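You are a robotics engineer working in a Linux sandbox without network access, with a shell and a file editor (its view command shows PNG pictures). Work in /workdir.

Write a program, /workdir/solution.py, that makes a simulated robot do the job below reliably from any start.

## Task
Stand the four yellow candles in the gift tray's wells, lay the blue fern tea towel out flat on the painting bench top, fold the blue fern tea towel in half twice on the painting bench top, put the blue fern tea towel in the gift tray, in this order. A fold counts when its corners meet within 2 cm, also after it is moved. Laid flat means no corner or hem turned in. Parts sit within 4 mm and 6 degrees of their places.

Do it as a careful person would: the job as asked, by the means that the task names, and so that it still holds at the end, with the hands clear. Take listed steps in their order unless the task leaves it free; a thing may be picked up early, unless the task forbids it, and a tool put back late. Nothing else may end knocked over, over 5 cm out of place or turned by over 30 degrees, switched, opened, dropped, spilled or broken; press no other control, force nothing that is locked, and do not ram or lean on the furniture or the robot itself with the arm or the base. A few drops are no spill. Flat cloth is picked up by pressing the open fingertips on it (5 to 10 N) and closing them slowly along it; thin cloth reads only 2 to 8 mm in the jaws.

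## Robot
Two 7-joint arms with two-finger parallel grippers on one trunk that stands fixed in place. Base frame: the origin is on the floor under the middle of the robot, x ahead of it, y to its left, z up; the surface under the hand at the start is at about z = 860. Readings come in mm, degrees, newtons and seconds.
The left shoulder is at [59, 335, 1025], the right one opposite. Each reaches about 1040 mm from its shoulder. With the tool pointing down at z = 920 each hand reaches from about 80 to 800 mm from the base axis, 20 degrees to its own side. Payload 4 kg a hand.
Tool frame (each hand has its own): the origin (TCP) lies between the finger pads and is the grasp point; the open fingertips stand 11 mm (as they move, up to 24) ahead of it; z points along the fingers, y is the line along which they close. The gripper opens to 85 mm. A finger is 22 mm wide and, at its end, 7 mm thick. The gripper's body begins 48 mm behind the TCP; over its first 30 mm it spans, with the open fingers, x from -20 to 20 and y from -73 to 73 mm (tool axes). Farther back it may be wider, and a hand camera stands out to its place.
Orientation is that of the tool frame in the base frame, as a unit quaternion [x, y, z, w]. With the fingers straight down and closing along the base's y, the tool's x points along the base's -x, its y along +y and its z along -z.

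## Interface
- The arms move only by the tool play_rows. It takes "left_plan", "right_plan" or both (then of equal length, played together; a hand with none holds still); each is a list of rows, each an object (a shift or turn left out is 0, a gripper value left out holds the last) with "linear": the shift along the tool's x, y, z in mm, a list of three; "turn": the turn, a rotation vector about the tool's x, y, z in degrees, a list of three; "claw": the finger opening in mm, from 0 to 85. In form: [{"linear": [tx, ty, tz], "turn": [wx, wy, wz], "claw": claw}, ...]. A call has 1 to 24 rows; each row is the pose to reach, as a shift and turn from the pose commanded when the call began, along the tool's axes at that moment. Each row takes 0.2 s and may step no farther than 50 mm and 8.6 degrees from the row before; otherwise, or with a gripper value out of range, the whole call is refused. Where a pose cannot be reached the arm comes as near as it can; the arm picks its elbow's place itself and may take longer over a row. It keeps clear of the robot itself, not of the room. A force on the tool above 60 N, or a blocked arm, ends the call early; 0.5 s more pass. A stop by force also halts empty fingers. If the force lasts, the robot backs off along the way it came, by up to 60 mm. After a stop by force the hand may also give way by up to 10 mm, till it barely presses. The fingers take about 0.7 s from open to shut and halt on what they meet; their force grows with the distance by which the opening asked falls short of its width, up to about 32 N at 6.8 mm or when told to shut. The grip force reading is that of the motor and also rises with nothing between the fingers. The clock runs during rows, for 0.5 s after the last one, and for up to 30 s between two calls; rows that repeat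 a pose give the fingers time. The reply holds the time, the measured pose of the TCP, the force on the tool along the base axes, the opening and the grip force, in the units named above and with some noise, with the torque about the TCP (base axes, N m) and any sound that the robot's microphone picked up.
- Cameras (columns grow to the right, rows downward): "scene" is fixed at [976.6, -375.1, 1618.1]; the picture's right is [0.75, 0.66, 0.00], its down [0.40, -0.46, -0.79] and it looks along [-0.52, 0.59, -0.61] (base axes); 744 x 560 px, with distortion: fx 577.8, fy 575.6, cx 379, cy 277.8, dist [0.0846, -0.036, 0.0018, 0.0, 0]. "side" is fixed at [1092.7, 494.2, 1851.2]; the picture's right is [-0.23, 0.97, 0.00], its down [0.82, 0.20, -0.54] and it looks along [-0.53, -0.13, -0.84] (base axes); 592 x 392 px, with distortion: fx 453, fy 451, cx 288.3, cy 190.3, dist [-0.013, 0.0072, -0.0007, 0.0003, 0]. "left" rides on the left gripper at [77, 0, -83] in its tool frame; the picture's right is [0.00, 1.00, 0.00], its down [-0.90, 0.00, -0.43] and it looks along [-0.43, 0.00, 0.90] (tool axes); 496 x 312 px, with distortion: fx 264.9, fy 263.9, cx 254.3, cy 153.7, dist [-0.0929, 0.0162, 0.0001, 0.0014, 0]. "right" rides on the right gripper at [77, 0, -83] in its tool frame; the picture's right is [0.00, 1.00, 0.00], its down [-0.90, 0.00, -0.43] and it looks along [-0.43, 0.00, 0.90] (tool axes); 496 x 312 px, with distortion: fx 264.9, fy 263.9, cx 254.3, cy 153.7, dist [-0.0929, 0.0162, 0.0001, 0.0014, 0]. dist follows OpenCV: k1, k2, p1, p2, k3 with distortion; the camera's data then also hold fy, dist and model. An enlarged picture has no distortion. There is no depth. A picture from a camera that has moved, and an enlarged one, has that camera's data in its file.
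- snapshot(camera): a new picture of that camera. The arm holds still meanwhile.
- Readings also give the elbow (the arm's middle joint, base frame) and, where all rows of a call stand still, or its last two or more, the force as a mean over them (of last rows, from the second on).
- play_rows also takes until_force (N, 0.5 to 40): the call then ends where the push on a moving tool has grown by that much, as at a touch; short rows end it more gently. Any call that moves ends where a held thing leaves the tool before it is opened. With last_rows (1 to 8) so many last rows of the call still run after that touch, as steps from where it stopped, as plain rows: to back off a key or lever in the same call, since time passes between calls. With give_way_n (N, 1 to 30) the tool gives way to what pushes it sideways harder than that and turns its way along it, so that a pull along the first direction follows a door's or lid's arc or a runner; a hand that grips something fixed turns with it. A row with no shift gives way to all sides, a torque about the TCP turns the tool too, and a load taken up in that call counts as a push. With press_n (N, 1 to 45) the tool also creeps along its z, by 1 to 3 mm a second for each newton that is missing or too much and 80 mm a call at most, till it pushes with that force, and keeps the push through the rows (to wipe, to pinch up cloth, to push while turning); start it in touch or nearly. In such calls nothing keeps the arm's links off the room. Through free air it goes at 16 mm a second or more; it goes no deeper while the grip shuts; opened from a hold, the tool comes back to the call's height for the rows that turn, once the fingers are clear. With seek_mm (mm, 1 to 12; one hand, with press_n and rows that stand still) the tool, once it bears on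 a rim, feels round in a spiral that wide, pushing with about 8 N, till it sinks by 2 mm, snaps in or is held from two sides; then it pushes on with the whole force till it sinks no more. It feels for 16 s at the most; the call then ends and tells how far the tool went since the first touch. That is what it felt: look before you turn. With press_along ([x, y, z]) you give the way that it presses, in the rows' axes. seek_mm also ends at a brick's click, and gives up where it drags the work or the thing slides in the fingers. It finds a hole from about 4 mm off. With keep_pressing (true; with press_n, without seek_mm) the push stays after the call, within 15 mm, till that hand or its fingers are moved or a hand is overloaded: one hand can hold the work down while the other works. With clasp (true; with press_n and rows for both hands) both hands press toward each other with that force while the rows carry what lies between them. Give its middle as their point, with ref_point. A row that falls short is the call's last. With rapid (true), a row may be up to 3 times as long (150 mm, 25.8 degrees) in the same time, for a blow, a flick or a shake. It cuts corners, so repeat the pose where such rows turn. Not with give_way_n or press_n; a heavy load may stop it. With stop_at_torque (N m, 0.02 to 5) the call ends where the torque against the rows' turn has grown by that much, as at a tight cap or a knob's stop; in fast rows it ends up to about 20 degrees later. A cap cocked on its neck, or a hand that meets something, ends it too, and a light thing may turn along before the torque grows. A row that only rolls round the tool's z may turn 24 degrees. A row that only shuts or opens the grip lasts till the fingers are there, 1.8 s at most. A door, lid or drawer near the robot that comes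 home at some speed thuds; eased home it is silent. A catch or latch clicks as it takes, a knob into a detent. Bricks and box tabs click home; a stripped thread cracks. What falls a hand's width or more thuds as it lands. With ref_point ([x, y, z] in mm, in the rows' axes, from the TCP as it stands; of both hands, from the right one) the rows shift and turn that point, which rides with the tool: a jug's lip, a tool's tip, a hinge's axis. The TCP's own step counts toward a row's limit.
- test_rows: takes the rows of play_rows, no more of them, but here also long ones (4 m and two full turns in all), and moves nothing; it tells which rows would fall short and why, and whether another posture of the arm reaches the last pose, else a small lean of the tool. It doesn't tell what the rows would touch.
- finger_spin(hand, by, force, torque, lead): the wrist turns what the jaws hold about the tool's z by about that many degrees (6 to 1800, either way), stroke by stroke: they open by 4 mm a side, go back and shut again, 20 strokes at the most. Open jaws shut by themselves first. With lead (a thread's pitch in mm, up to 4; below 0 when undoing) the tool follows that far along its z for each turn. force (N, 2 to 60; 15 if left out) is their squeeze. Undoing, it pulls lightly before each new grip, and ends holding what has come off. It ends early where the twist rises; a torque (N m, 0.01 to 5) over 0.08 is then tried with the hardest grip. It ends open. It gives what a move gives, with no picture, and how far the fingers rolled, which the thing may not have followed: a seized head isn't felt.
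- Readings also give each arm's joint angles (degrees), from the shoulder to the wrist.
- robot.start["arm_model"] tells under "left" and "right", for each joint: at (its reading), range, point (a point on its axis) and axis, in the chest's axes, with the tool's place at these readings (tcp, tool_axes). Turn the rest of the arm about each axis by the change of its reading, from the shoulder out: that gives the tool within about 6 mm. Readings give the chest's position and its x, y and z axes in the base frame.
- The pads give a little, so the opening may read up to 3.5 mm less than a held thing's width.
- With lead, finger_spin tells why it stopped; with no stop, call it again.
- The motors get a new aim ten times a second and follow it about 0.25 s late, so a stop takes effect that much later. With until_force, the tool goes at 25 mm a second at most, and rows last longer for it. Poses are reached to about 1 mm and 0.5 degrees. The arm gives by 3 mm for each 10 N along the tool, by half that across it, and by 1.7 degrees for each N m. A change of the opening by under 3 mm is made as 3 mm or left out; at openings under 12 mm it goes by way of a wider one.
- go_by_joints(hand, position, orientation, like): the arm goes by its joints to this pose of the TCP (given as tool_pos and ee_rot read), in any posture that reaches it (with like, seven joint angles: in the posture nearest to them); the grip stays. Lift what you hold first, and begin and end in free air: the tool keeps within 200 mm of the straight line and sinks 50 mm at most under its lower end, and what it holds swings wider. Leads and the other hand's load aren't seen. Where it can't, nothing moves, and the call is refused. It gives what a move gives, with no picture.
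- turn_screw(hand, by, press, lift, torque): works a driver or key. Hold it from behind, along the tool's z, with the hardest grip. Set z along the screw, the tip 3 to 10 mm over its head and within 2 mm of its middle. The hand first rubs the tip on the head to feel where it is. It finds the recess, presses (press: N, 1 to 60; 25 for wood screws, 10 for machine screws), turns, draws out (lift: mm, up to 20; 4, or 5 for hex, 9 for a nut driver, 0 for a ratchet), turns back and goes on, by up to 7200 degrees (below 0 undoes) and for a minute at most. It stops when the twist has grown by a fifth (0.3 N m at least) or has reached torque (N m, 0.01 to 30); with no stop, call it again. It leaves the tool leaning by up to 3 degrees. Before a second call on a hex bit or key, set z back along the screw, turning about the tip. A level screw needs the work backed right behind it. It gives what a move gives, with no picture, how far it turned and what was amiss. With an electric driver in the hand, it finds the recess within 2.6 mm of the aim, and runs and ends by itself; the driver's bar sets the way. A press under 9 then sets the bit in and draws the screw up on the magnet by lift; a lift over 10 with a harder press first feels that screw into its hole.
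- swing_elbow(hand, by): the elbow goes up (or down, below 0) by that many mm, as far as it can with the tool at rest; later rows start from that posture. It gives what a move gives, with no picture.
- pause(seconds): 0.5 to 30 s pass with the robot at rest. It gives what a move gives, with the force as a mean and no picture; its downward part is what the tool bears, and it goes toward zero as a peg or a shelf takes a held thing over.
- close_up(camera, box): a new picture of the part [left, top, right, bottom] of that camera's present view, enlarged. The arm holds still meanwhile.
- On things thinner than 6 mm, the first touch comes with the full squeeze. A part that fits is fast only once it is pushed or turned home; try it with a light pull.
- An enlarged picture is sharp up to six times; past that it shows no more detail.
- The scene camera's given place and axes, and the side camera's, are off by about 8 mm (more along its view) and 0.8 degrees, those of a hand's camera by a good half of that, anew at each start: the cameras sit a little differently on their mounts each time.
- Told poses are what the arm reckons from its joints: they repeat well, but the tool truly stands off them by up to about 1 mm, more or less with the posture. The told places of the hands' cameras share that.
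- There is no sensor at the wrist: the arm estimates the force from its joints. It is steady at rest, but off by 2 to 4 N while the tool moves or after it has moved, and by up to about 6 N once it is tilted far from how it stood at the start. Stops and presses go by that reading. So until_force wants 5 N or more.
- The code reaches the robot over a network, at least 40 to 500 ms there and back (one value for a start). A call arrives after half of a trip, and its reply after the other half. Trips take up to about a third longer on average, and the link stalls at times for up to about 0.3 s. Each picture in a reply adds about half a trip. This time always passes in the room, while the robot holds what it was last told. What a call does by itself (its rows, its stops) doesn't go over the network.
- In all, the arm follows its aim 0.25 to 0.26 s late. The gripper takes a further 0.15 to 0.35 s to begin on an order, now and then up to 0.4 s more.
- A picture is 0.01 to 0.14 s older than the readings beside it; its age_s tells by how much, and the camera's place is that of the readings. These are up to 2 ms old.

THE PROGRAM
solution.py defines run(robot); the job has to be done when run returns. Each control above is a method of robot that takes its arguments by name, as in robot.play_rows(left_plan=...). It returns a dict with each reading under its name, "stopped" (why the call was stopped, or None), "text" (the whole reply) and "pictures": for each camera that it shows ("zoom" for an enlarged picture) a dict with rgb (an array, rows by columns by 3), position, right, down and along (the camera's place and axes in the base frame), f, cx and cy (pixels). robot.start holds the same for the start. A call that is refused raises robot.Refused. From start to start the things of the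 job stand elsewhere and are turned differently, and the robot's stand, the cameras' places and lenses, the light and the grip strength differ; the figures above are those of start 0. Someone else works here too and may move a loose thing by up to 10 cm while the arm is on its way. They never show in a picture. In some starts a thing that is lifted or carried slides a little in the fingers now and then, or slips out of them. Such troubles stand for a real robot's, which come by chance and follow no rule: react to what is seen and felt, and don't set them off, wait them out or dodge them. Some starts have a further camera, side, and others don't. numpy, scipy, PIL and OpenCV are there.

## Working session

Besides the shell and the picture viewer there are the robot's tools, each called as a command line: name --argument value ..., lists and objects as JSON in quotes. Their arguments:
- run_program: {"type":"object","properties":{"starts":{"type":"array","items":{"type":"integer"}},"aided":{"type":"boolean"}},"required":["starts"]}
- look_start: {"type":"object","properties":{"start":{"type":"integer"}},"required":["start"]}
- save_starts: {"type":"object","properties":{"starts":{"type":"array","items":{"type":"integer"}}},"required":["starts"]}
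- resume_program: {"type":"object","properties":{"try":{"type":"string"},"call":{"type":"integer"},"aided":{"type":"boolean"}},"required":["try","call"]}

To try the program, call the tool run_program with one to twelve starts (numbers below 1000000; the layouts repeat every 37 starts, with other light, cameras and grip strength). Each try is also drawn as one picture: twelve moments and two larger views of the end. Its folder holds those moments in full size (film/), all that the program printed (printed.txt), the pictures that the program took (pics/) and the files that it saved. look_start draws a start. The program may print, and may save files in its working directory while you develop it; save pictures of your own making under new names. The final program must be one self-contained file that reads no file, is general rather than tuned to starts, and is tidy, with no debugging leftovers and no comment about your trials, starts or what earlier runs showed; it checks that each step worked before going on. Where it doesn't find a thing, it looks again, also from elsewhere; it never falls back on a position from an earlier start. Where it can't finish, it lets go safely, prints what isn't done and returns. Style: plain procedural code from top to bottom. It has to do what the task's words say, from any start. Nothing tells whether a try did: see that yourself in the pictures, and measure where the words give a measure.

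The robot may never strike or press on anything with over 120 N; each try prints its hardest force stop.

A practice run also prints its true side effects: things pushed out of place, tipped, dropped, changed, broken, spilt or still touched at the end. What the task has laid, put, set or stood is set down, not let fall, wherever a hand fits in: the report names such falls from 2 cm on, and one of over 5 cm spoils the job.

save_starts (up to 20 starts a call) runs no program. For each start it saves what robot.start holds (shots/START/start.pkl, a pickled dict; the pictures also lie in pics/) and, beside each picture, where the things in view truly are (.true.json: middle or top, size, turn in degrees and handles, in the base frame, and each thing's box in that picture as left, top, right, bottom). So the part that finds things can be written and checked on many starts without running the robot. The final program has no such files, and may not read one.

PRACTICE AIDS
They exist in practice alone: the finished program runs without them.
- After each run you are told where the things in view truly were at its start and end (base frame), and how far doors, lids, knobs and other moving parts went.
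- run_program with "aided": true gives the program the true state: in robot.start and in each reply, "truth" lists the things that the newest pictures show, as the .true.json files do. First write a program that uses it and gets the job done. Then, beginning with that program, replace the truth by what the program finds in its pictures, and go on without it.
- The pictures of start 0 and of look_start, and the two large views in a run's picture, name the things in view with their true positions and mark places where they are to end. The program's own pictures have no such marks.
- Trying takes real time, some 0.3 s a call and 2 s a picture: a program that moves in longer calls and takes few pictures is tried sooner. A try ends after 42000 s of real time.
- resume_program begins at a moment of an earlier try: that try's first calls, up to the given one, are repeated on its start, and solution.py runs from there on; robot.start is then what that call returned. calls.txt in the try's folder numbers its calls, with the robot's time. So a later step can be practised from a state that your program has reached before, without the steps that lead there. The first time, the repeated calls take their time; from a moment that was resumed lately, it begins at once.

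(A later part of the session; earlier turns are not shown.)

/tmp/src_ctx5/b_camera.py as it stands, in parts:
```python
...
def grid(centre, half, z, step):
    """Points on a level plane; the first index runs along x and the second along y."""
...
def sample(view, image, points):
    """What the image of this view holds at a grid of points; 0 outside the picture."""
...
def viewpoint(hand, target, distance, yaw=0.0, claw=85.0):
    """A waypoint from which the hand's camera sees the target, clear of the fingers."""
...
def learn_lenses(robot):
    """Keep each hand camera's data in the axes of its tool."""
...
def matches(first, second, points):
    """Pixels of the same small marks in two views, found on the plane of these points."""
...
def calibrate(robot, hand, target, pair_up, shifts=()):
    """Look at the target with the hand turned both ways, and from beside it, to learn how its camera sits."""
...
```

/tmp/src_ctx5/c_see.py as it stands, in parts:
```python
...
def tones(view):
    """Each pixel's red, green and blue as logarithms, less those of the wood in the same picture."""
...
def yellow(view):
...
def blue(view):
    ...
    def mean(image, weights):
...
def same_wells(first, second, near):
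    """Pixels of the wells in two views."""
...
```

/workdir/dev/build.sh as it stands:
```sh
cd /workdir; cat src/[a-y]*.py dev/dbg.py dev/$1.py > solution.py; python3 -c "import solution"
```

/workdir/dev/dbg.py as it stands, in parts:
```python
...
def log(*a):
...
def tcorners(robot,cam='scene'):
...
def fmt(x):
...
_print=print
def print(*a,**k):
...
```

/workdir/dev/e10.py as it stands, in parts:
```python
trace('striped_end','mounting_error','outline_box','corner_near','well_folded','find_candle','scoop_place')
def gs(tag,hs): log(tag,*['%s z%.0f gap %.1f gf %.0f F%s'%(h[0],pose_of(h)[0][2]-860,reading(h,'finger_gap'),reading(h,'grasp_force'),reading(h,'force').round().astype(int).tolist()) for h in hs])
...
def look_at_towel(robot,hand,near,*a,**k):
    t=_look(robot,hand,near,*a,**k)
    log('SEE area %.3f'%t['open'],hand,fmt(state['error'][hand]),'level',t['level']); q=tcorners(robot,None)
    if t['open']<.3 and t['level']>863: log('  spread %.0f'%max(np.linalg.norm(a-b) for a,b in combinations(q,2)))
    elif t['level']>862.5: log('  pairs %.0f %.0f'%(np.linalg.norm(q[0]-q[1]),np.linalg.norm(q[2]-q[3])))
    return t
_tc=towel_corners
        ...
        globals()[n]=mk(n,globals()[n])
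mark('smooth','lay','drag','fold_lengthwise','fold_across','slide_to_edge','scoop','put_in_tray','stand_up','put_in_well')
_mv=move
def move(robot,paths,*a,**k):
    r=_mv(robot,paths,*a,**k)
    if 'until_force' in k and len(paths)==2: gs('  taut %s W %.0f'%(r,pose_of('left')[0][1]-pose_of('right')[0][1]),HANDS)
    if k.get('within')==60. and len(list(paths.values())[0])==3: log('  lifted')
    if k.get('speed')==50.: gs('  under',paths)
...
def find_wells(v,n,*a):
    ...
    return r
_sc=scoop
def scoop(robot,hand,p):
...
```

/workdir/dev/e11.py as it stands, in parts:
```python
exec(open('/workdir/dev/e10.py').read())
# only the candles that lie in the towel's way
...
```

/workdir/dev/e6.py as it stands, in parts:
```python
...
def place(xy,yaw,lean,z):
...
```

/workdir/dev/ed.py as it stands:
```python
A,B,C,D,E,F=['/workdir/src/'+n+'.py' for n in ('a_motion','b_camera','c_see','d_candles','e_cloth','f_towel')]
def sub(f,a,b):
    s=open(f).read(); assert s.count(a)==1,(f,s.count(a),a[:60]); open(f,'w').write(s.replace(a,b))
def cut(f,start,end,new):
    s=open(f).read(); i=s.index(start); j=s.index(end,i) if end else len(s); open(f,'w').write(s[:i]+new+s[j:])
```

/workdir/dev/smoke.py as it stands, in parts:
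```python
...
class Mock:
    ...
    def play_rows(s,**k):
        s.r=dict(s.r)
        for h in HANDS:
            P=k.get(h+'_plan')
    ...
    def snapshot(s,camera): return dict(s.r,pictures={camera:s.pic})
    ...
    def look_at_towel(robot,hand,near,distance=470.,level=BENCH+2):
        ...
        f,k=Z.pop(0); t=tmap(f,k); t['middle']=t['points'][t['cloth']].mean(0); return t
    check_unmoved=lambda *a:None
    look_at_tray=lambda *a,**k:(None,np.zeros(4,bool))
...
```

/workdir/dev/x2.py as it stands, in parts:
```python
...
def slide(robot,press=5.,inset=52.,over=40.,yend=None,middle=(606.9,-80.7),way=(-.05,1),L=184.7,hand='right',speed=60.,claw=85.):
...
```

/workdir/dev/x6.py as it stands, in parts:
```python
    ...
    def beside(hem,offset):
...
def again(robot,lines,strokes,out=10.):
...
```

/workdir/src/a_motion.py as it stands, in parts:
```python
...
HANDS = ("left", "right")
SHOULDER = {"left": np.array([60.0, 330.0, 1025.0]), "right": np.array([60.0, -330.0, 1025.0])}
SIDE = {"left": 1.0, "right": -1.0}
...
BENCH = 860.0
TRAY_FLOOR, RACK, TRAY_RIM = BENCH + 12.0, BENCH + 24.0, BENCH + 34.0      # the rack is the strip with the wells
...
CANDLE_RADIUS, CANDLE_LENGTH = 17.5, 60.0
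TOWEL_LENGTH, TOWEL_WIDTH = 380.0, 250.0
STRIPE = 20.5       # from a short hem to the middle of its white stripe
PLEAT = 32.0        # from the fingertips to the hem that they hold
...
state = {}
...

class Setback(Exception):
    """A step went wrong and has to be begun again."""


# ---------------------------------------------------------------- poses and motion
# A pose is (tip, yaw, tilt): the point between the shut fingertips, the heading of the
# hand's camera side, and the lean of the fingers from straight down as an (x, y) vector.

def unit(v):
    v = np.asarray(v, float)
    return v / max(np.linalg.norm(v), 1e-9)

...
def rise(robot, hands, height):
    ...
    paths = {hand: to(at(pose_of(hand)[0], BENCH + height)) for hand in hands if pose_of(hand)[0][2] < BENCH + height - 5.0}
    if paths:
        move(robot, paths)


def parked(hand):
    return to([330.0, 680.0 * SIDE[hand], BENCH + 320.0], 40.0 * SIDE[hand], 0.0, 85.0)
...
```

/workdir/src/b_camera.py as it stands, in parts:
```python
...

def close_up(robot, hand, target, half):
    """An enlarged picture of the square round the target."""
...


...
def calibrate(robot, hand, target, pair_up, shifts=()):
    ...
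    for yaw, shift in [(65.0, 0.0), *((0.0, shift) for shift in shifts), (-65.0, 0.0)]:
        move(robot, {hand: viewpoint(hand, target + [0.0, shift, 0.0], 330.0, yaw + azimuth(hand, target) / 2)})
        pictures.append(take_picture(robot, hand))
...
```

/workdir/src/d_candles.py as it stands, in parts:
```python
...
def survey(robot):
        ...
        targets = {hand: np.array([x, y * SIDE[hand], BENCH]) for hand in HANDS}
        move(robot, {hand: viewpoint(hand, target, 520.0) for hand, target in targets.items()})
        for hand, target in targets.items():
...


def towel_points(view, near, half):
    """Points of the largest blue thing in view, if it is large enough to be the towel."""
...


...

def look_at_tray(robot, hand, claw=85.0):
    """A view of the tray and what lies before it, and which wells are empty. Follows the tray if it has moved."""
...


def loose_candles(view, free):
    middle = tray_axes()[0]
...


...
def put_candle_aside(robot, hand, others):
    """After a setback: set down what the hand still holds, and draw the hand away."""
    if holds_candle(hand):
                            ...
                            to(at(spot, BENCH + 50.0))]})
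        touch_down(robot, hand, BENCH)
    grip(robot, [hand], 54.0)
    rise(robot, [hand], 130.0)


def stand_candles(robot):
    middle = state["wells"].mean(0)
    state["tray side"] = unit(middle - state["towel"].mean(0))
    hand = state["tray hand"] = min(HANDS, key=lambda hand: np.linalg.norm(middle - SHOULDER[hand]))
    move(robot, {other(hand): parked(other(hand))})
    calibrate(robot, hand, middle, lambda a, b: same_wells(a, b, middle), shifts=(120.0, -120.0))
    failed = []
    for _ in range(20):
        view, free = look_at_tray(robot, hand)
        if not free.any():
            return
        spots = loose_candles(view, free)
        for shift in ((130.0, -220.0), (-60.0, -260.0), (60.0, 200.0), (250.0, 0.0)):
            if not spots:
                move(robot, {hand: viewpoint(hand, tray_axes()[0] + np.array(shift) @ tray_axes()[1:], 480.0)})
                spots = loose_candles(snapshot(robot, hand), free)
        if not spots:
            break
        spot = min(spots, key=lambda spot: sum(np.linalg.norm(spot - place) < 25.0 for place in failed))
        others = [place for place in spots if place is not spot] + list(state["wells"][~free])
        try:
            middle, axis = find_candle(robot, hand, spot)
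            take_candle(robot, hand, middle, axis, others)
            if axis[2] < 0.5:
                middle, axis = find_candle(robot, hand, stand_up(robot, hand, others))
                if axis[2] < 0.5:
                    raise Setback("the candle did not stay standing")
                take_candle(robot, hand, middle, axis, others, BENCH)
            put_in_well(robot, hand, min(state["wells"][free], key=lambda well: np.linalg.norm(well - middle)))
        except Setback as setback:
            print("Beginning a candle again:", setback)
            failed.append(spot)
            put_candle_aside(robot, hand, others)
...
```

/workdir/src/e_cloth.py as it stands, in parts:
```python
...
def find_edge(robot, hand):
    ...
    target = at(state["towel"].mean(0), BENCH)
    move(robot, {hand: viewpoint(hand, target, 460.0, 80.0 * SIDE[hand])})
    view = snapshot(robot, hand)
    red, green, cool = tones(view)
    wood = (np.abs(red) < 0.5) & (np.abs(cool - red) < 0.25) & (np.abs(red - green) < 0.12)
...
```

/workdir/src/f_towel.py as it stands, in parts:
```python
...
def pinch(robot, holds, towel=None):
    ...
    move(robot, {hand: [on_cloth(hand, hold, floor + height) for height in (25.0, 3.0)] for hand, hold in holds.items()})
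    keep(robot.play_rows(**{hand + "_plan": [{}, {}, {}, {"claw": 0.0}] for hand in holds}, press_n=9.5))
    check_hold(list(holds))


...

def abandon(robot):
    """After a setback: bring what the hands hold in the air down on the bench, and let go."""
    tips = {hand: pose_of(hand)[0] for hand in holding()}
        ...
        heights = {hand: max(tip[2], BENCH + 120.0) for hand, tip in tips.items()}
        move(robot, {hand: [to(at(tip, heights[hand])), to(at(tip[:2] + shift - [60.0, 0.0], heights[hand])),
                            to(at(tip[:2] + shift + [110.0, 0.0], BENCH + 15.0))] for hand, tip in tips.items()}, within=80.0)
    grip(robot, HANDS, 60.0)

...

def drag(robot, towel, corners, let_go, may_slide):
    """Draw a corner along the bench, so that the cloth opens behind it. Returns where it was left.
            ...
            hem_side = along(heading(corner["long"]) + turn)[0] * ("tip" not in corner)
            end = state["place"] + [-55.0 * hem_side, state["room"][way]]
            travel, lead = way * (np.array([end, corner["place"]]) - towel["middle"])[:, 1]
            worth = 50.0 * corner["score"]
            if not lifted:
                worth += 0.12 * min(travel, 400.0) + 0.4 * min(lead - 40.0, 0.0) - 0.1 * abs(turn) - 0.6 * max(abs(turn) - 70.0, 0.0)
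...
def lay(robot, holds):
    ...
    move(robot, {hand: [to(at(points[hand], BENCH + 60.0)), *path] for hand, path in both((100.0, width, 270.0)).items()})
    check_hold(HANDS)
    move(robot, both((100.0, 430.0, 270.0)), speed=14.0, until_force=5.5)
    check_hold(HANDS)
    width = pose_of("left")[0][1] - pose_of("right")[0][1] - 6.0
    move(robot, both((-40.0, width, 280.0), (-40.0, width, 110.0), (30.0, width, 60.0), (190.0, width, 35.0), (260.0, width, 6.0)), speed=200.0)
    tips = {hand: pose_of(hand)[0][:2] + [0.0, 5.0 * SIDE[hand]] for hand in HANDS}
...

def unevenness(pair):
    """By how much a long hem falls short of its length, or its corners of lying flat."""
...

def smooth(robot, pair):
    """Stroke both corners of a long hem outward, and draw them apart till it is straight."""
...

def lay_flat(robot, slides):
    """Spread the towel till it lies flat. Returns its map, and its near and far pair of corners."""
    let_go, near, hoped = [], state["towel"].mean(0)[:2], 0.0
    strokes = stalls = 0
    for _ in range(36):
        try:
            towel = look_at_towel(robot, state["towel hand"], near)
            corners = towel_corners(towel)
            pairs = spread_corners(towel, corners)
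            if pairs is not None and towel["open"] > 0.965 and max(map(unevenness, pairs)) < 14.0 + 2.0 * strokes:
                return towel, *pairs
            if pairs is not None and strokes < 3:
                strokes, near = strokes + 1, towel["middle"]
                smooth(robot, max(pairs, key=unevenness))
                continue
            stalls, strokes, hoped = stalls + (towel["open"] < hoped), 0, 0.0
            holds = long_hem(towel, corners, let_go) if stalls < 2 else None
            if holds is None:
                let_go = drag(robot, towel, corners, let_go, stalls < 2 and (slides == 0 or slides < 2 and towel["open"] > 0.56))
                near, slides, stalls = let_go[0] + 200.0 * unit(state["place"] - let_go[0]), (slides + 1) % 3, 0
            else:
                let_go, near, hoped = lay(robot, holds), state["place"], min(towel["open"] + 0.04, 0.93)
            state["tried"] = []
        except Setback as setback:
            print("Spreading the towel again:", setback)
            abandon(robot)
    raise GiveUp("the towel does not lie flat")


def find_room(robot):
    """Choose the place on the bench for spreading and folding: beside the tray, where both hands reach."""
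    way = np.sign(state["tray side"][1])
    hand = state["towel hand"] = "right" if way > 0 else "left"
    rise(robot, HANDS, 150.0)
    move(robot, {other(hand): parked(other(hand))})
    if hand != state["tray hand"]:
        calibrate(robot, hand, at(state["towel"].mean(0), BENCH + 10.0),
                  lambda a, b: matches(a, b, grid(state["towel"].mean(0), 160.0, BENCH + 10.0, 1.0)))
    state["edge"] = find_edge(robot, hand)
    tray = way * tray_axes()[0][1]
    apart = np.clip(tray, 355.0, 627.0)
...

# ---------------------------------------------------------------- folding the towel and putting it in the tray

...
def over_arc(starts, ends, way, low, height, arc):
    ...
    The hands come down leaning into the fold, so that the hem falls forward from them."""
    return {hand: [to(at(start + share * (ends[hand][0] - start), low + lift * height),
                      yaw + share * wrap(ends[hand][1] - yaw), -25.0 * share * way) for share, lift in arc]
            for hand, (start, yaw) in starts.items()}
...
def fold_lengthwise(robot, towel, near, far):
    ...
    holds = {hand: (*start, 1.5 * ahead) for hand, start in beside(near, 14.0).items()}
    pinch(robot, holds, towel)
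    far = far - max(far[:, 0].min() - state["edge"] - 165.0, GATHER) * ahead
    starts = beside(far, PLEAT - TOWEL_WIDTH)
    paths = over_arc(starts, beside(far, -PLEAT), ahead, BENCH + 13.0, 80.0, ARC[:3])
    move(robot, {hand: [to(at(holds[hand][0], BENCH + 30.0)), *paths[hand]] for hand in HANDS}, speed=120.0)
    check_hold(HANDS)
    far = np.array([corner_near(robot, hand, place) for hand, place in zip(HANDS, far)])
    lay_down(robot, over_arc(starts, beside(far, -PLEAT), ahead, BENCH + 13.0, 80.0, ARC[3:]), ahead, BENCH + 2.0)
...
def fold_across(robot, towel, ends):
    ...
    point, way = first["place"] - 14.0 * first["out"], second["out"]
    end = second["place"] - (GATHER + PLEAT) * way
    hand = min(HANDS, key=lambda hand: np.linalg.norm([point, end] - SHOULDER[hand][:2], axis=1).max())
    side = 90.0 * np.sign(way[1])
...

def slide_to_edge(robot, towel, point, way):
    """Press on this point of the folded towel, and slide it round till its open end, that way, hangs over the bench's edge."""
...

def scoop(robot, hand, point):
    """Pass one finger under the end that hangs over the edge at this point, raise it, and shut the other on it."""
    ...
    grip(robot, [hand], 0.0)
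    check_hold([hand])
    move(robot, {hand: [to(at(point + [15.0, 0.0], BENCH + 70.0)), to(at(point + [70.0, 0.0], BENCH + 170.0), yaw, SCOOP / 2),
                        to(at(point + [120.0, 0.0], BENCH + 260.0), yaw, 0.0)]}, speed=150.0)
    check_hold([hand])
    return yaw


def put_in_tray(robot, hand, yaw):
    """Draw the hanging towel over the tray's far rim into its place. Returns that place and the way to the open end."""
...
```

View /workdir/view/a.png

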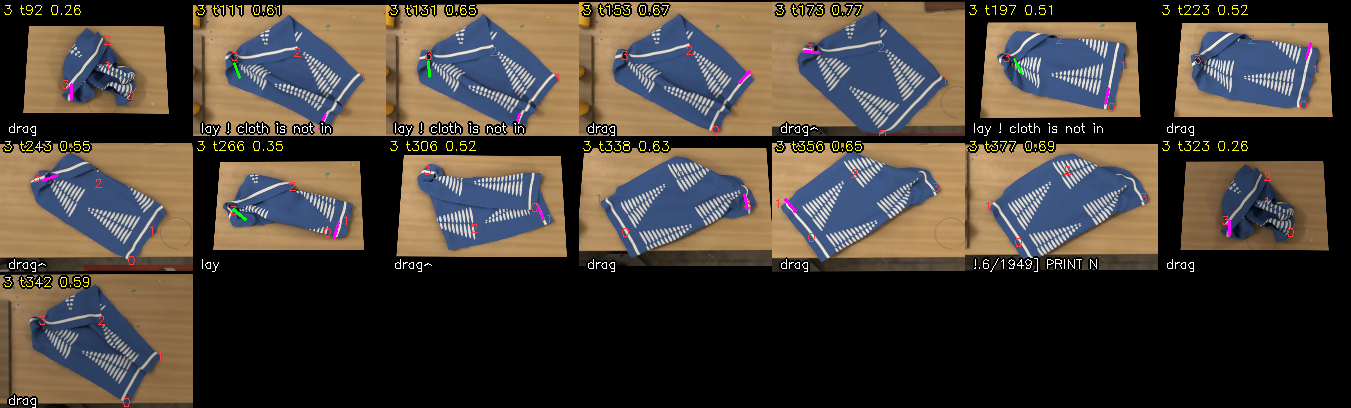

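```bash
cd /workdir; rm -rf /tmp/src_ctx6; cp -r src /tmp/src_ctx6; cat > /tmp/ed1.py <<'E'
exec(open('/workdir/dev/ed.py').read())
# ---- motion
sub(A,'''class Setback(Exception):
    """A step went wrong and has to be begun again."""
''','''class Setback(Exception):
    """A step went wrong and has to be begun again."""


def attempt(step, *arguments, **options):
    """Take a step that only tidies up, as far as it goes."""
    try:
        step(*arguments, **options)
    except Setback as setback:
        print("Cut short:", setback)
''')
sub(A,'''    if paths:
        move(robot, paths)


def parked''','''    if paths:
        move(robot, paths, within=40.0)


def parked''')
# ---- cameras
sub(B,'''def close_up(robot, hand, target, half):''','''def look_at(robot, hand, target, distance, yaw=0.0, claw=85.0):
    """Take the hand's camera over the target, as nearly as the arm can. Returns its view."""
    rise(robot, [hand], 110.0)
    move(robot, {hand: viewpoint(hand, target, distance, yaw, claw)}, within=150.0)
    untwist(robot, hand)
    return snapshot(robot, hand)


def close_up(robot, hand, target, half):''')
sub(B,'''        move(robot, {hand: viewpoint(hand, target + [0.0, shift, 0.0], 330.0, yaw + azimuth(hand, target) / 2)})''',
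'''        move(robot, {hand: viewpoint(hand, target + [0.0, shift, 0.0], 330.0, yaw + azimuth(hand, target) / 2)}, within=150.0)''')
sub(C,'''        move(robot, {hand: viewpoint(hand, target, 520.0) for hand, target in targets.items()})''',
'''        move(robot, {hand: viewpoint(hand, target, 520.0) for hand, target in targets.items()}, within=150.0)''')
sub(C,'''def towel_points(view, near, half):''','''def share_out(robot):
    """Give the tray to the nearer hand, and let each hand learn how its camera sits over the wells or the towel."""
    wells, towel = state["wells"].mean(0), at(state["towel"].mean(0), BENCH + 10.0)
    state["tray side"] = unit(wells - towel)
    state["tray hand"] = min(HANDS, key=lambda hand: np.linalg.norm(wells - SHOULDER[hand]))
    for hand in (other(state["tray hand"]), state["tray hand"]):
        move(robot, {other(hand): parked(other(hand))}, within=150.0)
        if hand == state["tray hand"] or np.linalg.norm(wells - SHOULDER[hand]) < np.linalg.norm(towel - SHOULDER[hand]):
            calibrate(robot, hand, wells, lambda a, b: same_wells(a, b, wells), shifts=(120.0, -120.0))
        else:
            calibrate(robot, hand, towel, lambda a, b: matches(a, b, grid(towel, 160.0, towel[2], 1.0)))


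def towel_points(view, near, half):''')
# ---- candles
cut(D,'def look_at_tray','def loose_candles','''def look_at_tray(robot, hand, laden=False):
    """A view of the tray and what lies before it, and which wells are empty. Follows the tray if it has moved."""
    middle, row, across = tray_axes()
    for shift, distance in ((-60.0, 440.0), (0.0, 350.0), (0.0, 540.0), (120.0, 500.0), (-180.0, 500.0)):
        view = look_at(robot, hand, middle + shift * across + 15.0 * row, max(distance, 480.0 * laden), heading(row), None if laden else 85.0)
        found = find_wells(view, middle)
        if found is not None:
            state["wells"] = found[0]
            return view, found[1]
    raise GiveUp("the tray's wells were not found again")


''')
sub(D,'''    """After a setback: set down what the hand still holds, and draw the hand away."""''','''    """Set down the candle that the hand may still hold after a setback, and draw the hand away."""''')
sub(D,'''        touch_down(robot, hand, BENCH)
    grip(robot, [hand], 54.0)
    rise(robot, [hand], 130.0)
''','''        touch_down(robot, hand, BENCH)
    if reading(hand, "finger_gap") < 45.0:
        grip(robot, [hand], 54.0)
    rise(robot, [hand], 130.0)
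''')
cut(D,'def stand_candles',None,'''def stand_candles(robot):
    """Fill the wells one by one, till a look at the tray shows a candle in each."""
    hand, failed, others = state["tray hand"], [], []
    rise(robot, HANDS, 150.0)
    move(robot, {other(hand): parked(other(hand))}, within=150.0)
    for _ in range(24):
        try:
            put_candle_aside(robot, hand, others)
            view, free = look_at_tray(robot, hand)
            if not free.any():
                return
            spots = loose_candles(view, free)
            for shift in ((130.0, -220.0), (-60.0, -260.0), (60.0, 200.0), (250.0, 0.0)):
                spots = spots or loose_candles(look_at(robot, hand, tray_axes()[0] + np.array(shift) @ tray_axes()[1:], 480.0), free)
            if not spots:
                raise GiveUp("no candle was found for %d of the wells" % free.sum())
            spot = min(spots, key=lambda spot: sum(np.linalg.norm(spot - place) < 25.0 for place in failed))
            others = [place for place in spots if place is not spot] + list(state["wells"][~free])
            failed.append(spot)
            middle, axis = find_candle(robot, hand, spot)
            take_candle(robot, hand, middle, axis, others)
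            if axis[2] < 0.5:
                middle, axis = find_candle(robot, hand, stand_up(robot, hand, others))
                if axis[2] < 0.5:
                    raise Setback("the candle did not stay standing")
                take_candle(robot, hand, middle, axis, others, BENCH)
            put_in_well(robot, hand, min(state["wells"][free], key=lambda well: np.linalg.norm(well - middle)))
        except Setback as setback:
            print("Beginning a candle again:", setback)
    attempt(put_candle_aside, robot, hand, others)
    raise GiveUp("a candle would not go into its well")
''')
# ---- cloth
sub(E,'''    move(robot, {hand: viewpoint(hand, target, 460.0, 80.0 * SIDE[hand])})
    view = snapshot(robot, hand)
''','''    view = look_at(robot, hand, target, 460.0, 80.0 * SIDE[hand])
''')
# ---- towel
sub(F,'''    keep(robot.play_rows(**{hand + "_plan": [{}, {}, {}, {"claw": 0.0}] for hand in holds}, press_n=9.5))
    check_hold(list(holds))
''','''    press_and_shut(robot, list(holds))


def press_and_shut(robot, hands):
    keep(robot.play_rows(**{hand + "_plan": [{}, {}, {}, {"claw": 0.0}] for hand in hands}, press_n=9.5))
    check_hold(hands)


def draw_taut(robot, widest):
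    """Part the hands, to this width at the most, till the hem between them is taut. Returns the width to carry it with."""
    tips = np.array([pose_of(hand)[0] for hand in HANDS])
    check_hold(HANDS)
    move(robot, {hand: to(tips.mean(0) + SIDE[hand] * widest / 2 * unit(tips[0] - tips[1])) for hand in HANDS}, speed=14.0, until_force=5.5)
    check_hold(HANDS)
    return np.linalg.norm(pose_of("left")[0] - pose_of("right")[0]) - 5.0
''')
sub(F,'''    check_hold(HANDS)
    move(robot, both((100.0, 430.0, 270.0)), speed=14.0, until_force=5.5)
    check_hold(HANDS)
    width = pose_of("left")[0][1] - pose_of("right")[0][1] - 6.0
''','''    width = draw_taut(robot, 430.0)
''')
sub(F,'''        move(robot, {hand: [to(at(tip, heights[hand])), to(at(tip[:2] + shift - [60.0, 0.0], heights[hand])),
                            to(at(tip[:2] + shift + [110.0, 0.0], BENCH + 15.0))] for hand, tip in tips.items()}, within=80.0)
''','''        attempt(move, robot, {hand: [to(at(tip, heights[hand])), to(at(tip[:2] + shift - [40.0, 0.0], heights[hand]), None, 0.0),
                                     to(at(tip[:2] + shift + [110.0, 0.0], BENCH + 15.0))] for hand, tip in tips.items()}, within=80.0)
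''')
sub(F,'''def abandon(robot):
    """After a setback: bring what the hands hold in the air down on the bench, and let go."""''','''def put_cloth_down(robot):
    """Bring what the hands hold in the air down on the place for spreading, and let go."""''')
sub(F,'''            end = state["place"] + [-55.0 * hem_side, state["room"][way]]
''','''            end = state["place"] + [-55.0 * hem_side, state["room"][way]]
            shoulder = SHOULDER["left" if way > 0 else "right"]
            end[0] = min(end[0], max(shoulder[0] + np.sqrt(max(690.0 ** 2 - (end[1] - shoulder[1]) ** 2, 0.0)), state["edge"] + 70.0))
''')
sub(F,'''def drag(robot, towel, corners''','''def fetch(robot, towel):
    """Take the towel by its middle from the tray or near it, and bring it back to the place for spreading."""
    wells, row, across = tray_axes()
    room = np.minimum(ndimage.distance_transform_edt(towel["cloth"]) * STEP, np.abs((towel["points"] - wells[:2]) @ across[:2]) - 50.0)
    hand, hold = state["tray hand"], (towel["points"][np.unravel_index(room.argmax(), room.shape)], heading(row), 0.0)
    hover(robot, {hand: hold}, 50.0)
    move(robot, {hand: on_cloth(hand, hold, 85.0)})
    touch_down(robot, hand, BENCH)
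    press_and_shut(robot, [hand])
    move(robot, {hand: to(at(hold[0], BENCH + 430.0))}, within=80.0)
    put_cloth_down(robot)


def drag(robot, towel, corners''')
cut(F,'def unevenness','def smooth','''def unevenness(pair, opposite):
    """By how much a long hem or the short ones fall short of their lengths, or its corners of lying square and flat."""
    sides = [np.linalg.norm(a["place"] - b["place"]) for a, b in zip(pair, opposite)]
    return max(TOWEL_LENGTH - np.linalg.norm(pair[0]["place"] - pair[1]["place"]), np.ptp(sides) + 6.0, TOWEL_WIDTH + 8.0 - min(sides),
               300.0 * (1.0 - min(corner["score"] for corner in pair)))


''')
cut(F,'def lay_flat','# ---------------------------------------------------------------- folding the towel','''def lay_flat(robot, slides):
    """Spread the towel till it lies flat. Returns its map, and its near and far pair of corners."""
    let_go, near, hoped, allowed = [], state["towel"].mean(0)[:2], 0.0, 14.0
    strokes = stalls = 0
    for _ in range(40):
        try:
            towel = look_at_towel(robot, state["towel hand"], near)
            wells, _, across = tray_axes()
            if (wells[:2] - towel["middle"]) @ across[:2] < 170.0:
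                fetch(robot, towel)
                near = state["place"]
                continue
            corners = towel_corners(towel)
            pairs = spread_corners(towel, corners)
            if pairs is not None:
                flaws = [unevenness(*pairs), unevenness(*pairs[::-1])]
                if towel["open"] > 0.965 and max(flaws) < allowed:
                    return towel, *pairs
                if strokes < 2:
                    strokes, allowed, near = strokes + 1, allowed + 1.5, towel["middle"]
                    smooth(robot, pairs[int(flaws[1] + 0.1 * (strokes == 1) > flaws[0])])
                    continue
            stalls, strokes, hoped = stalls + (towel["open"] < hoped), 0, 0.0
            holds = long_hem(towel, corners, let_go) if stalls < 2 else None
            if holds is None:
                let_go = drag(robot, towel, corners, let_go, stalls < 2 and (slides == 0 or slides < 2 and towel["open"] > 0.56))
                near, slides, stalls = let_go[0] + 200.0 * unit(state["place"] - let_go[0]), (slides + 1) % 3, 0
            else:
                let_go, near, hoped = lay(robot, holds), state["place"], min(towel["open"] + 0.04, 0.93)
            state["tried"] = []
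        except Setback as setback:
            print("Spreading the towel again:", setback)
            put_cloth_down(robot)
    raise GiveUp("the towel would not lie flat")


def find_room(robot):
    """Choose the place on the bench for spreading and folding: beside the tray, where both hands reach."""
    way = np.sign(state["tray side"][1])
    hand = state["towel hand"] = "right" if way > 0 else "left"
    rise(robot, HANDS, 150.0)
    move(robot, {other(hand): parked(other(hand))}, within=150.0)
    state["edge"] = find_edge(robot, hand)
    tray = way * tray_axes()[0][1]
    apart = np.clip(tray, 355.0, 627.0)
    state["place"] = np.array([state["edge"] + 160.0, way * (tray - apart)])
    state["room"] = {way: way * min(apart - 200.0, 330.0), -way: -way * 280.0}
    state["tried"] = []


''')
sub(F,'''    pinch(robot, holds, towel)
    far = far - max(far[:, 0].min() - state["edge"] - 165.0, GATHER) * ahead
    starts = beside(far, PLEAT - TOWEL_WIDTH)
    paths = over_arc(starts, beside(far, -PLEAT), ahead, BENCH + 13.0, 80.0, ARC[:3])
    move(robot, {hand: [to(at(holds[hand][0], BENCH + 30.0)), *paths[hand]] for hand in HANDS}, speed=120.0)
''','''    pinch(robot, holds, towel)
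    move(robot, {hand: to(at(hold[0], BENCH + 30.0)) for hand, hold in holds.items()}, speed=120.0)
    half = max(draw_taut(robot, 2 * half + 26.0) / 2, half + 2.0)       # the middle of a slack hem flops back
    far = far - max(far[:, 0].min() - state["edge"] - 165.0, GATHER) * ahead
    starts = beside(far, PLEAT - TOWEL_WIDTH)
    move(robot, over_arc(starts, beside(far, -PLEAT), ahead, BENCH + 13.0, 80.0, ARC[:3]), speed=120.0)
''')
sub(F,'''    end = second["place"] - (GATHER + PLEAT) * way
    hand =''','''    end = second["place"] - (GATHER + PLEAT + 6.0) * way + [2.0, 0.0]
    hand =''')
cut(F,'def slide_to_edge','def scoop(','''def slide(robot, hand, towel, point, way, stop, turn):
    """Press on this point of the folded towel, whose open end is that way, and slide it to the stop with this turn."""
    yaw = min((near_yaw(hand, point, heading(side * way)) for side in (1.0, -1.0)),
              key=lambda yaw: max(abs(yaw - azimuth(hand, point)), abs(yaw + turn - azimuth(hand, stop))))
    hover(robot, {hand: (point, yaw, 0.0)}, 85.0)
    check_unmoved(robot, hand, towel, point)
    move(robot, {hand: [on_cloth(hand, (point, yaw, 0.0), towel["level"] - BENCH + height) for height in (15.0, -10.0)]})
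    keep(robot.play_rows(**{hand + "_plan": [{}] * 4}, press_n=5.0))
    level = pose_of(hand)[0][2]
    move(robot, {hand: [to(at(point + 0.6 * (stop - point), level), yaw + turn, 0.0), to(at(stop, level))]}, speed=70.0, within=30.0, press_n=5.0)


''')
sub(F,'''    check_hold([hand])
    return yaw
''','''    check_hold([hand])
    view = snapshot(robot, hand)
    if blue(view).sum(1).max() > 0.6 * view["matrix"][0, 0]:
        raise Setback("a layer of the towel hangs out")
    return yaw
''')
cut(F,'def put_in_tray',None,'''def towel_goal():
    """The middle of the towel's place in the tray, and the way along it."""
    wells, row, across = tray_axes()
    return (wells + 120.0 * across)[:2], row[:2]


def put_in_tray(robot, hand, turn):
    """Draw the hanging towel over the tray's far rim into its place, with the hand at this turn from the row of wells."""
    for _ in range(3):
        goal, row = towel_goal()
        yaw = turn + heading(row)
        move(robot, {hand: to(at(goal + 165.0 * row, BENCH + 250.0), yaw, 0.0)}, speed=150.0)
        check_hold([hand])
        view = snapshot(robot, hand)
        if sum(sample(view, yellow(view), grid(well, 8.0, TRAY_FLOOR + CANDLE_LENGTH, 2.0)).mean() > 0.8 for well in state["wells"]) > 1:
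            break
        look_at_tray(robot, hand, laden=True)
    else:
        raise Setback("the tray is not where it was seen")
    end = goal - (TOWEL_LENGTH / 4 - OVERHANG - 8.0) * row
    lean = next((lean for lean in (40.0, 30.0, 20.0) if reachable(hand, at(end - 32.0 * row, TRAY_FLOOR), lean * row, 270.0)), 10.0)
    move(robot, {hand: [to(at(goal + ahead * row, BENCH + height), yaw, 0.0) for ahead, height in ((165.0, 185.0), (110.0, 140.0))]
                 + [to(at(end + ahead * row, TRAY_FLOOR + height), yaw, lean * row) for ahead, height in ((90.0, 70.0), (30.0, 32.0), (0.0, 14.0))]}, speed=100.0)
    grip(robot, [hand], 20.0)
    attempt(move, robot, {hand: [to(at(end - 32.0 * row, TRAY_FLOOR + 45.0)), to(at(end - 32.0 * row, BENCH + 120.0), yaw, 0.0)]}, speed=100.0)


def neat_strip(towel, size, axes, ends):
    """Whether the towel is folded once with its hems together: a full outline, and a straight, whole stripe at each end."""
    return (abs(size[0] - TOWEL_LENGTH) < 12.0 and towel["open"] * TOWEL_LENGTH * TOWEL_WIDTH > 0.915 * size.prod()
            and all(end["bend"] < 6.5 and 119.0 < end["span"] < 134.0 and end["hem"] < 26.0 and abs(end["out"] @ axes[1]) < 0.1 for end in ends))


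def neat_packet(towel, size, end):
    """Whether the towel is folded twice with its corners together."""
    return (TOWEL_LENGTH / 2 - 22.0 < size[0] < TOWEL_LENGTH / 2 + 10.0 and towel["open"] * TOWEL_LENGTH * TOWEL_WIDTH > 0.9 * size.prod()
            and end["bend"] < 10.0 and 117.0 < end["span"] < 141.0 and end["hem"] < 36.0)


def pack_towel(robot):
    """Spread the towel, fold it twice and put it in the tray. What it looks like after each step decides the next one."""
    stage, nudges = "crumpled", 0
    for _ in range(40):
        try:
            if stage in ("crumpled", "spoilt"):
                flat, stage = lay_flat(robot, 2 * (stage == "spoilt")), "crumpled"
                (near, way), stage = fold_lengthwise(robot, *flat), "strip"
            if stage == "strip":
                towel = look_at_towel(robot, state["towel hand"], near, 400.0, BENCH + 3.0)
                near, axes, size = outline_box(towel, way)
                ends = [striped_end(towel, near + side * size[0] / 2 * axes[0], side * axes[0]) for side in (1.0, -1.0)]
                if neat_strip(towel, size, axes, ends):
                    (near, way), stage = fold_across(robot, towel, ends), "packet"
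                else:
                    stage = "spoilt"
                continue
            if stage == "in the tray":
                towel = look_at_towel(robot, state["tray hand"], near, 330.0, TRAY_FLOOR + 6.0)
            else:
                towel = look_at_towel(robot, state["towel hand"], near, 300.0, BENCH + 5.0)
            near, axes, size = outline_box(towel, way)
            way, point = axes[0], near + (TOWEL_LENGTH / 2 - size[0] / 2 - OVERHANG - INSET) * axes[0]
            if not neat_packet(towel, size, striped_end(towel, near + size[0] / 2 * way, way)):
                stage = "spoilt"
            elif stage == "in the tray":
                goal, row = towel_goal()
                turn = wrap(heading(-row) - heading(way))
                if np.linalg.norm(near - goal) < 12.0 + 4.0 * nudges and abs(turn) < 6.0 + 2.0 * nudges:
                    return
                nudges += 1
                slide(robot, state["tray hand"], towel, near, way, goal, turn)
                near, way = goal, -row
            elif stage == "packet" or abs(point[0] - INSET - state["edge"]) > 6.0 or abs(way[1]) > 0.12:
                hand, stop = scoop_place(point)
                slide(robot, hand, towel, point, way, stop + [INSET, 0.0], wrap(180.0 - heading(way)))
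                near, way, stage = stop + [60.0, 0.0], along(180.0), "at the edge"
            else:
                hand = scoop_place(point)[0]
                put_in_tray(robot, hand, scoop(robot, hand, np.array([state["edge"], point[1]])))
                near, way, stage = towel_goal()[0], -towel_goal()[1], "in the tray"
        except Setback as setback:
            print("Taking up the towel again:", setback)
            put_cloth_down(robot)
    raise GiveUp("its folds would not hold")


def run(robot):
    keep(robot.start)
    learn_lenses(robot)
    undone = "the candles are not all in their wells, and the towel is not folded and in the tray"
    try:
        unwind_wrists(robot)
        survey(robot)
        share_out(robot)
        stand_candles(robot)
        undone = "the towel is not folded and in the tray"
        find_room(robot)
        pack_towel(robot)
        undone = "the candles are no longer all in their wells"
        stand_candles(robot)
    except (GiveUp, Setback) as trouble:
        print("Not done: %s (%s)." % (undone, trouble))
        if "place" in state:
            put_cloth_down(robot)
    attempt(rise, robot, HANDS, 200.0)
''')
E
python3 /tmp/ed1.py; grep -n "abandon" src/*.py; python3 -m pyflakes <(cat src/[a-y]*.py) 2>&1 | head
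```

```text
src/f_towel.py:92:def abandon(robot):
src/f_towel.py:279:            abandon(robot)
src/f_towel.py:465:            abandon(robot)
python3.13: No module named pyflakesTraceback (most recent call last):
  File "/tmp/ed1.py", line 37, in <module>
    sub(C,'''        move(robot, {hand: viewpoint(hand, target, 520.0) for hand, target in targets.items()})''',
    ~~~^^^^^^^^^^^^^^^^^^^^^^^^^^^^^^^^^^^^^^^^^^^^^^^^^^^^^^^^^^^^^^^^^^^^^^^^^^^^^^^^^^^^^^^^^^^^^^^^^^^^^^^^^
    '''        move(robot, {hand: viewpoint(hand, target, 520.0) for hand, target in targets.items()}, within=150.0)''')
    ^^^^^^^^^^^^^^^^^^^^^^^^^^^^^^^^^^^^^^^^^^^^^^^^^^^^^^^^^^^^^^^^^^^^^^^^^^^^^^^^^^^^^^^^^^^^^^^^^^^^^^^^^^^^^^^^^^^^
  File "<string>", line 3, in sub
AssertionError: ('/workdir/src/c_see.py', 0, '        move(robot, {hand: viewpoint(hand, target, 520.0) fo')
```

```bash
cd /workdir; rm -rf src; cp -r /tmp/src_ctx6 src; python3 - <<'E'
s=open('/tmp/ed1.py').read()
s=s.replace("sub(C,","sub(D,")
s+='''
sub(A,"STEP = 1.25 ","PATIENCE = 2700.0       # seconds, after which the towel is given up\\nSTEP = 1.25 ")
s=open(D).read().replace("failed","tried"); open(D,"w").write(s)
sub(F,"""    for _ in range(40):
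        try:
            towel = look_at_towel(robot, state["towel hand"], near)""","""    while state["reading"]["t"] < PATIENCE:
        try:
            towel = look_at_towel(robot, state["towel hand"], near)""")
sub(F,"""    check_hold([hand])
    move(robot, {hand: [to(at(point + [15.0, 0.0], BENCH + 70.0)), to(at(point + [70.0, 0.0], BENCH + 170.0), yaw, SCOOP / 2),
                        to(at(point + [120.0, 0.0], BENCH + 260.0), yaw, 0.0)]}, speed=150.0)
    check_hold([hand])
    view = snapshot(robot, hand)
    if blue(view).sum(1).max() > 0.6 * view["matrix"][0, 0]:
        raise Setback("a layer of the towel hangs out")
    return yaw
""","""    check_hold([hand])


def lift(robot, hand):
    \\"\\"\\"Raise the scooped towel till it hangs over the bench, and see that all its layers are held.\\"\\"\\"
    tip, yaw, _ = pose_of(hand)
    move(robot, {hand: [to(at(tip + [25.0, 0.0, 0.0], BENCH + 70.0)), to(at(tip + [80.0, 0.0, 0.0], BENCH + 170.0), yaw, SCOOP / 2),
                        to(at(tip + [130.0, 0.0, 0.0], BENCH + 260.0), yaw, 0.0)]}, speed=150.0)
    check_hold([hand])
    view = snapshot(robot, hand)
    if blue(view).sum(1).max() > 0.6 * view["matrix"][0, 0]:
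        raise Setback("a layer of the towel hangs out")
""")
sub(F,"""def put_in_tray(robot, hand, turn):
    \\"\\"\\"Draw the hanging towel over the tray's far rim into its place, with the hand at this turn from the row of wells.\\"\\"\\"
""","""def put_in_tray(robot, hand):
    \\"\\"\\"Draw the hanging towel over the tray's far rim into its place.\\"\\"\\"
    turn = pose_of(hand)[1]
""")
cut(F,"def neat_strip","def run(",open("/tmp/pack.txt").read())
'''
open('/tmp/ed1.py','w').write(s)
open('/tmp/pack.txt','w').write('''def unfilled(towel, size):
    """The share of the rectangle round the towel that is bare."""
    return 1.0 - towel["open"] * TOWEL_LENGTH * TOWEL_WIDTH / size.prod()


def strip_flaw(towel, size, axes, ends):
    """Below 1 where the towel is folded once with its hems together: a full outline, and a straight, whole stripe at each end."""
    stripes = [max((end["bend"] - 3.5) / 3.0, abs(end["span"] - 126.5) / 7.5, (end["hem"] - STRIPE) / 5.5, abs(end["out"] @ axes[1]) / 0.1)
               for end in ends]
    return max(abs(size[0] - TOWEL_LENGTH) / 12.0, (unfilled(towel, size) - 0.02) / 0.065, *stripes)


def packet_flaw(towel, size, end, overhanging):
    """Below 1 where the towel is folded twice with its corners together. An end that droops over the edge tells little."""
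    stripe = max((end["bend"] - 3.5) / 6.5, abs(end["span"] - 129.0) / 12.0, (end["hem"] - STRIPE) / 15.0, abs(size[0] - 187.0) / 13.0)
    return max((unfilled(towel, size) - 0.02) / 0.08, stripe / (2.5 if overhanging else 1.0))


def pack_towel(robot):
    """Spread the towel, fold it twice and put it in the tray. What it looks like after each step decides the next one."""
    stage, allowed, nudges = "crumpled", 0.85, 0
    while state["reading"]["t"] < PATIENCE:
        try:
            if stage in ("crumpled", "spoilt"):
                flat, stage = lay_flat(robot, 2 * (stage == "spoilt")), "crumpled"
                (near, way), stage, allowed = fold_lengthwise(robot, *flat), "strip", allowed + 0.15
            if stage == "strip":
                towel = look_at_towel(robot, state["towel hand"], near, 400.0, BENCH + 3.0)
                near, axes, size = outline_box(towel, way)
                ends = [striped_end(towel, near + side * size[0] / 2 * axes[0], side * axes[0]) for side in (1.0, -1.0)]
                if strip_flaw(towel, size, axes, ends) > allowed:
                    stage = "spoilt"
                    continue
                (near, way), stage = fold_across(robot, towel, ends), "packet"
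            if stage == "in the tray":
                towel = look_at_towel(robot, state["tray hand"], near, 330.0, TRAY_FLOOR + 6.0)
            else:
                towel = look_at_towel(robot, state["towel hand"], near, 300.0, BENCH + 5.0)
            near, (way, _), size = outline_box(towel, way)
            point = near + (TOWEL_LENGTH / 2 - size[0] / 2 - OVERHANG - INSET) * way
            goal, row = towel_goal()
            if packet_flaw(towel, size, striped_end(towel, near + size[0] / 2 * way, way), stage == "at the edge") > allowed:
                stage = "spoilt"
            elif stage == "in the tray":
                turn = wrap(heading(-row) - heading(way))
                if np.linalg.norm(near - goal) < 12.0 + 4.0 * nudges and abs(turn) < 6.0 + 2.0 * nudges:
                    return
                nudges += 1
                slide(robot, state["tray hand"], towel, near, way, goal, turn)
                near, way = goal, -row
            elif stage == "packet" or abs(point[0] - INSET - state["edge"]) > 6.0 or abs(way[1]) > 0.12:
                hand, stop = scoop_place(point)
                slide(robot, hand, towel, point, way, stop + [INSET, 0.0], wrap(180.0 - heading(way)))
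                near, way, stage = stop + [60.0, 0.0], along(180.0), "at the edge"
            else:
                hand = scoop_place(point)[0]
                scoop(robot, hand, np.array([state["edge"], point[1]]))
                stage = "spoilt"        # until it has been laid down
                lift(robot, hand)
                put_in_tray(robot, hand)
                near, way, stage = towel_goal()[0], -towel_goal()[1], "in the tray"
        except Setback as setback:
            print("Taking up the towel again:", setback)
            put_cloth_down(robot)
    raise GiveUp("its folds would not hold")


''')
E
python3 /tmp/ed1.py; grep -n "abandon" src/*.py; sed -i 's/for share, lift in arc\]/for share, raised in arc]/; s/low + lift \* height/low + raised * height/' src/f_towel.py; grep -n "lift" src/f_towel.py | cut -c1-140; sed -n '/^def scoop(/,/^def lift/p' src/f_towel.py
```

```text
134:    A corner that lies the wrong way round for that is first lifted till the towel hangs free."""
137:    for way, lifted in [(toward_tray, True)] + ([(1.0, False), (-1.0, False)] if may_slide else []):
146:            if not lifted:
152:                cost, hold = corner_hold(hand, corner, end, turn, lifted and towel["open"] < 0.56)
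154:                far += 4.0 * lifted * max(np.linalg.norm((top - SHOULDER[hand])[:2]) - 650.0, 0.0)
155:                plans.append((worth - cost - 0.05 * far, hand, hold, turn, end, top if lifted else None))
441:def lift(robot, hand):
538:                lift(robot, hand)
def scoop(robot, hand, point):
    """Pass one finger under the end that hangs over the edge at this point, raise it, and shut the other on it."""
    yaw = min((90.0, -90.0), key=lambda yaw: abs(wrap(yaw - azimuth(hand, point))))
    fingers = tool_axes(yaw, SCOOP)[:, 2]
    upward = np.array([-fingers[2], 0.0, fingers[0]])

    def lower_tip(back, height, claw):
        return to(at(point - [back, 0.0], BENCH + height) + 13.0 * (claw / 85.0) ** 3 * fingers + claw / 2 * upward, yaw, SCOOP, claw)

    come_to(robot, hand, lower_tip(65.0, 90.0, 85.0), point)
    move(robot, {hand: [lower_tip(60.0, -44.0, 85.0), lower_tip(25.0, -44.0, 85.0)]}, speed=150.0)
    move(robot, {hand: [lower_tip(2.0, -44.0, 85.0), *(lower_tip(2.0, -2.0, claw) for claw in (85.0, 70.0, 55.0, 40.0, 24.0))]}, speed=50.0)
    grip(robot, [hand], 0.0)
    check_hold([hand])


def lift(robot, hand):
```

```bash
cd /workdir; python3 - <<'E'
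exec(open('/workdir/dev/ed.py').read())
sub(F,"tip + [25.0, 0.0, 0.0]","tip + [10.0, 0.0, 0.0]"); sub(F,"tip + [80.0, 0.0, 0.0]","tip + [65.0, 0.0, 0.0]"); sub(F,"tip + [130.0, 0.0, 0.0]","tip + [115.0, 0.0, 0.0]")
sub(F,'''        view = snapshot(robot, hand)
        if sum(sample(view, yellow(view), grid(well, 8.0, TRAY_FLOOR + CANDLE_LENGTH, 2.0)).mean() > 0.8 for well in state["wells"]) > 1:
            break
''','''        if not tray_moved(snapshot(robot, hand), state["finger row"][hand]):
            break
''')
sub(F,'''def put_in_tray(''','''def tray_moved(view, finger_row):
    """Whether a candle's top is missing from its place, of those that neither the towel nor the fingers hide."""
    red, _, cool = tones(view)
    wrong = ((cool - red < 0.3) & (yellow(view) < 0.5)).astype(np.float32)
    wrong[int(finger_row):] = 0.0
    return any(sample(view, wrong, grid(well, 8.0, TRAY_FLOOR + CANDLE_LENGTH, 2.0)).mean() > 0.7 for well in state["wells"])


def put_in_tray(''')
s=open('dev/e10.py').read()
s=s.replace("'well_folded',","'strip_flaw','packet_flaw','unevenness','tray_moved','draw_taut',").replace("'slide_to_edge',","'slide','fetch','lift',")
s=s[:s.index("_sc=scoop")]+'''_li=lift
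def lift(robot,hand):
    try: _li(robot,hand)
    finally: gs('  hanging',[hand])
PATIENCE=800.
_run=run
def run(robot):
    import traceback
    try: _run(robot)
    except Exception: log('CRASH',traceback.format_exc()[-700:]); _print('CRASH')
    log('END')
'''
s=s.replace("""    if 'until_force' in k and len(paths)==2: gs('  taut %s W %.0f'%(r,pose_of('left')[0][1]-pose_of('right')[0][1]),HANDS)\n""","")
s=s.replace("""log('SEE area %.3f'%t['open'],hand,fmt(state['error'][hand]),'level',t['level']); q=tcorners(robot,None)
""","""log('SEE area %.3f'%t['open'],hand,fmt(state['error'][hand]),'level',t['level'])
    if 'truth' not in state: return t
    q=tcorners(robot,None)
""")
open('dev/e10.py','w').write(s)
s=open('dev/smoke.py').read()
s=s.replace("s.r=dict(s.r)\n","s.r=dict(s.r); s.r['t']+=1\n").replace("check_unmoved=lambda *a:None","check_unmoved=lambda *a:None; tray_moved=lambda *a:False")
open('dev/smoke.py','w').write(s)
E
python3 dev/smoke.py runs/036_start{1,4,0,32,5} runs/037_start{11,13,24,27,31,34,3} 2>&1 | tail -40
```

```text
1 ran out 1324
4 ran out 992
0 ran out 1209
32 ran out 628
5 ran out 1873
11 end 1037
13 ran out 1468
24 end 1803
27 ran out 1149
31 end 2725
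34 ran out 2544
3 ran out 1526
```

```bash
cd /workdir; sh dev/build.sh e10
```

```text
(no output)
```

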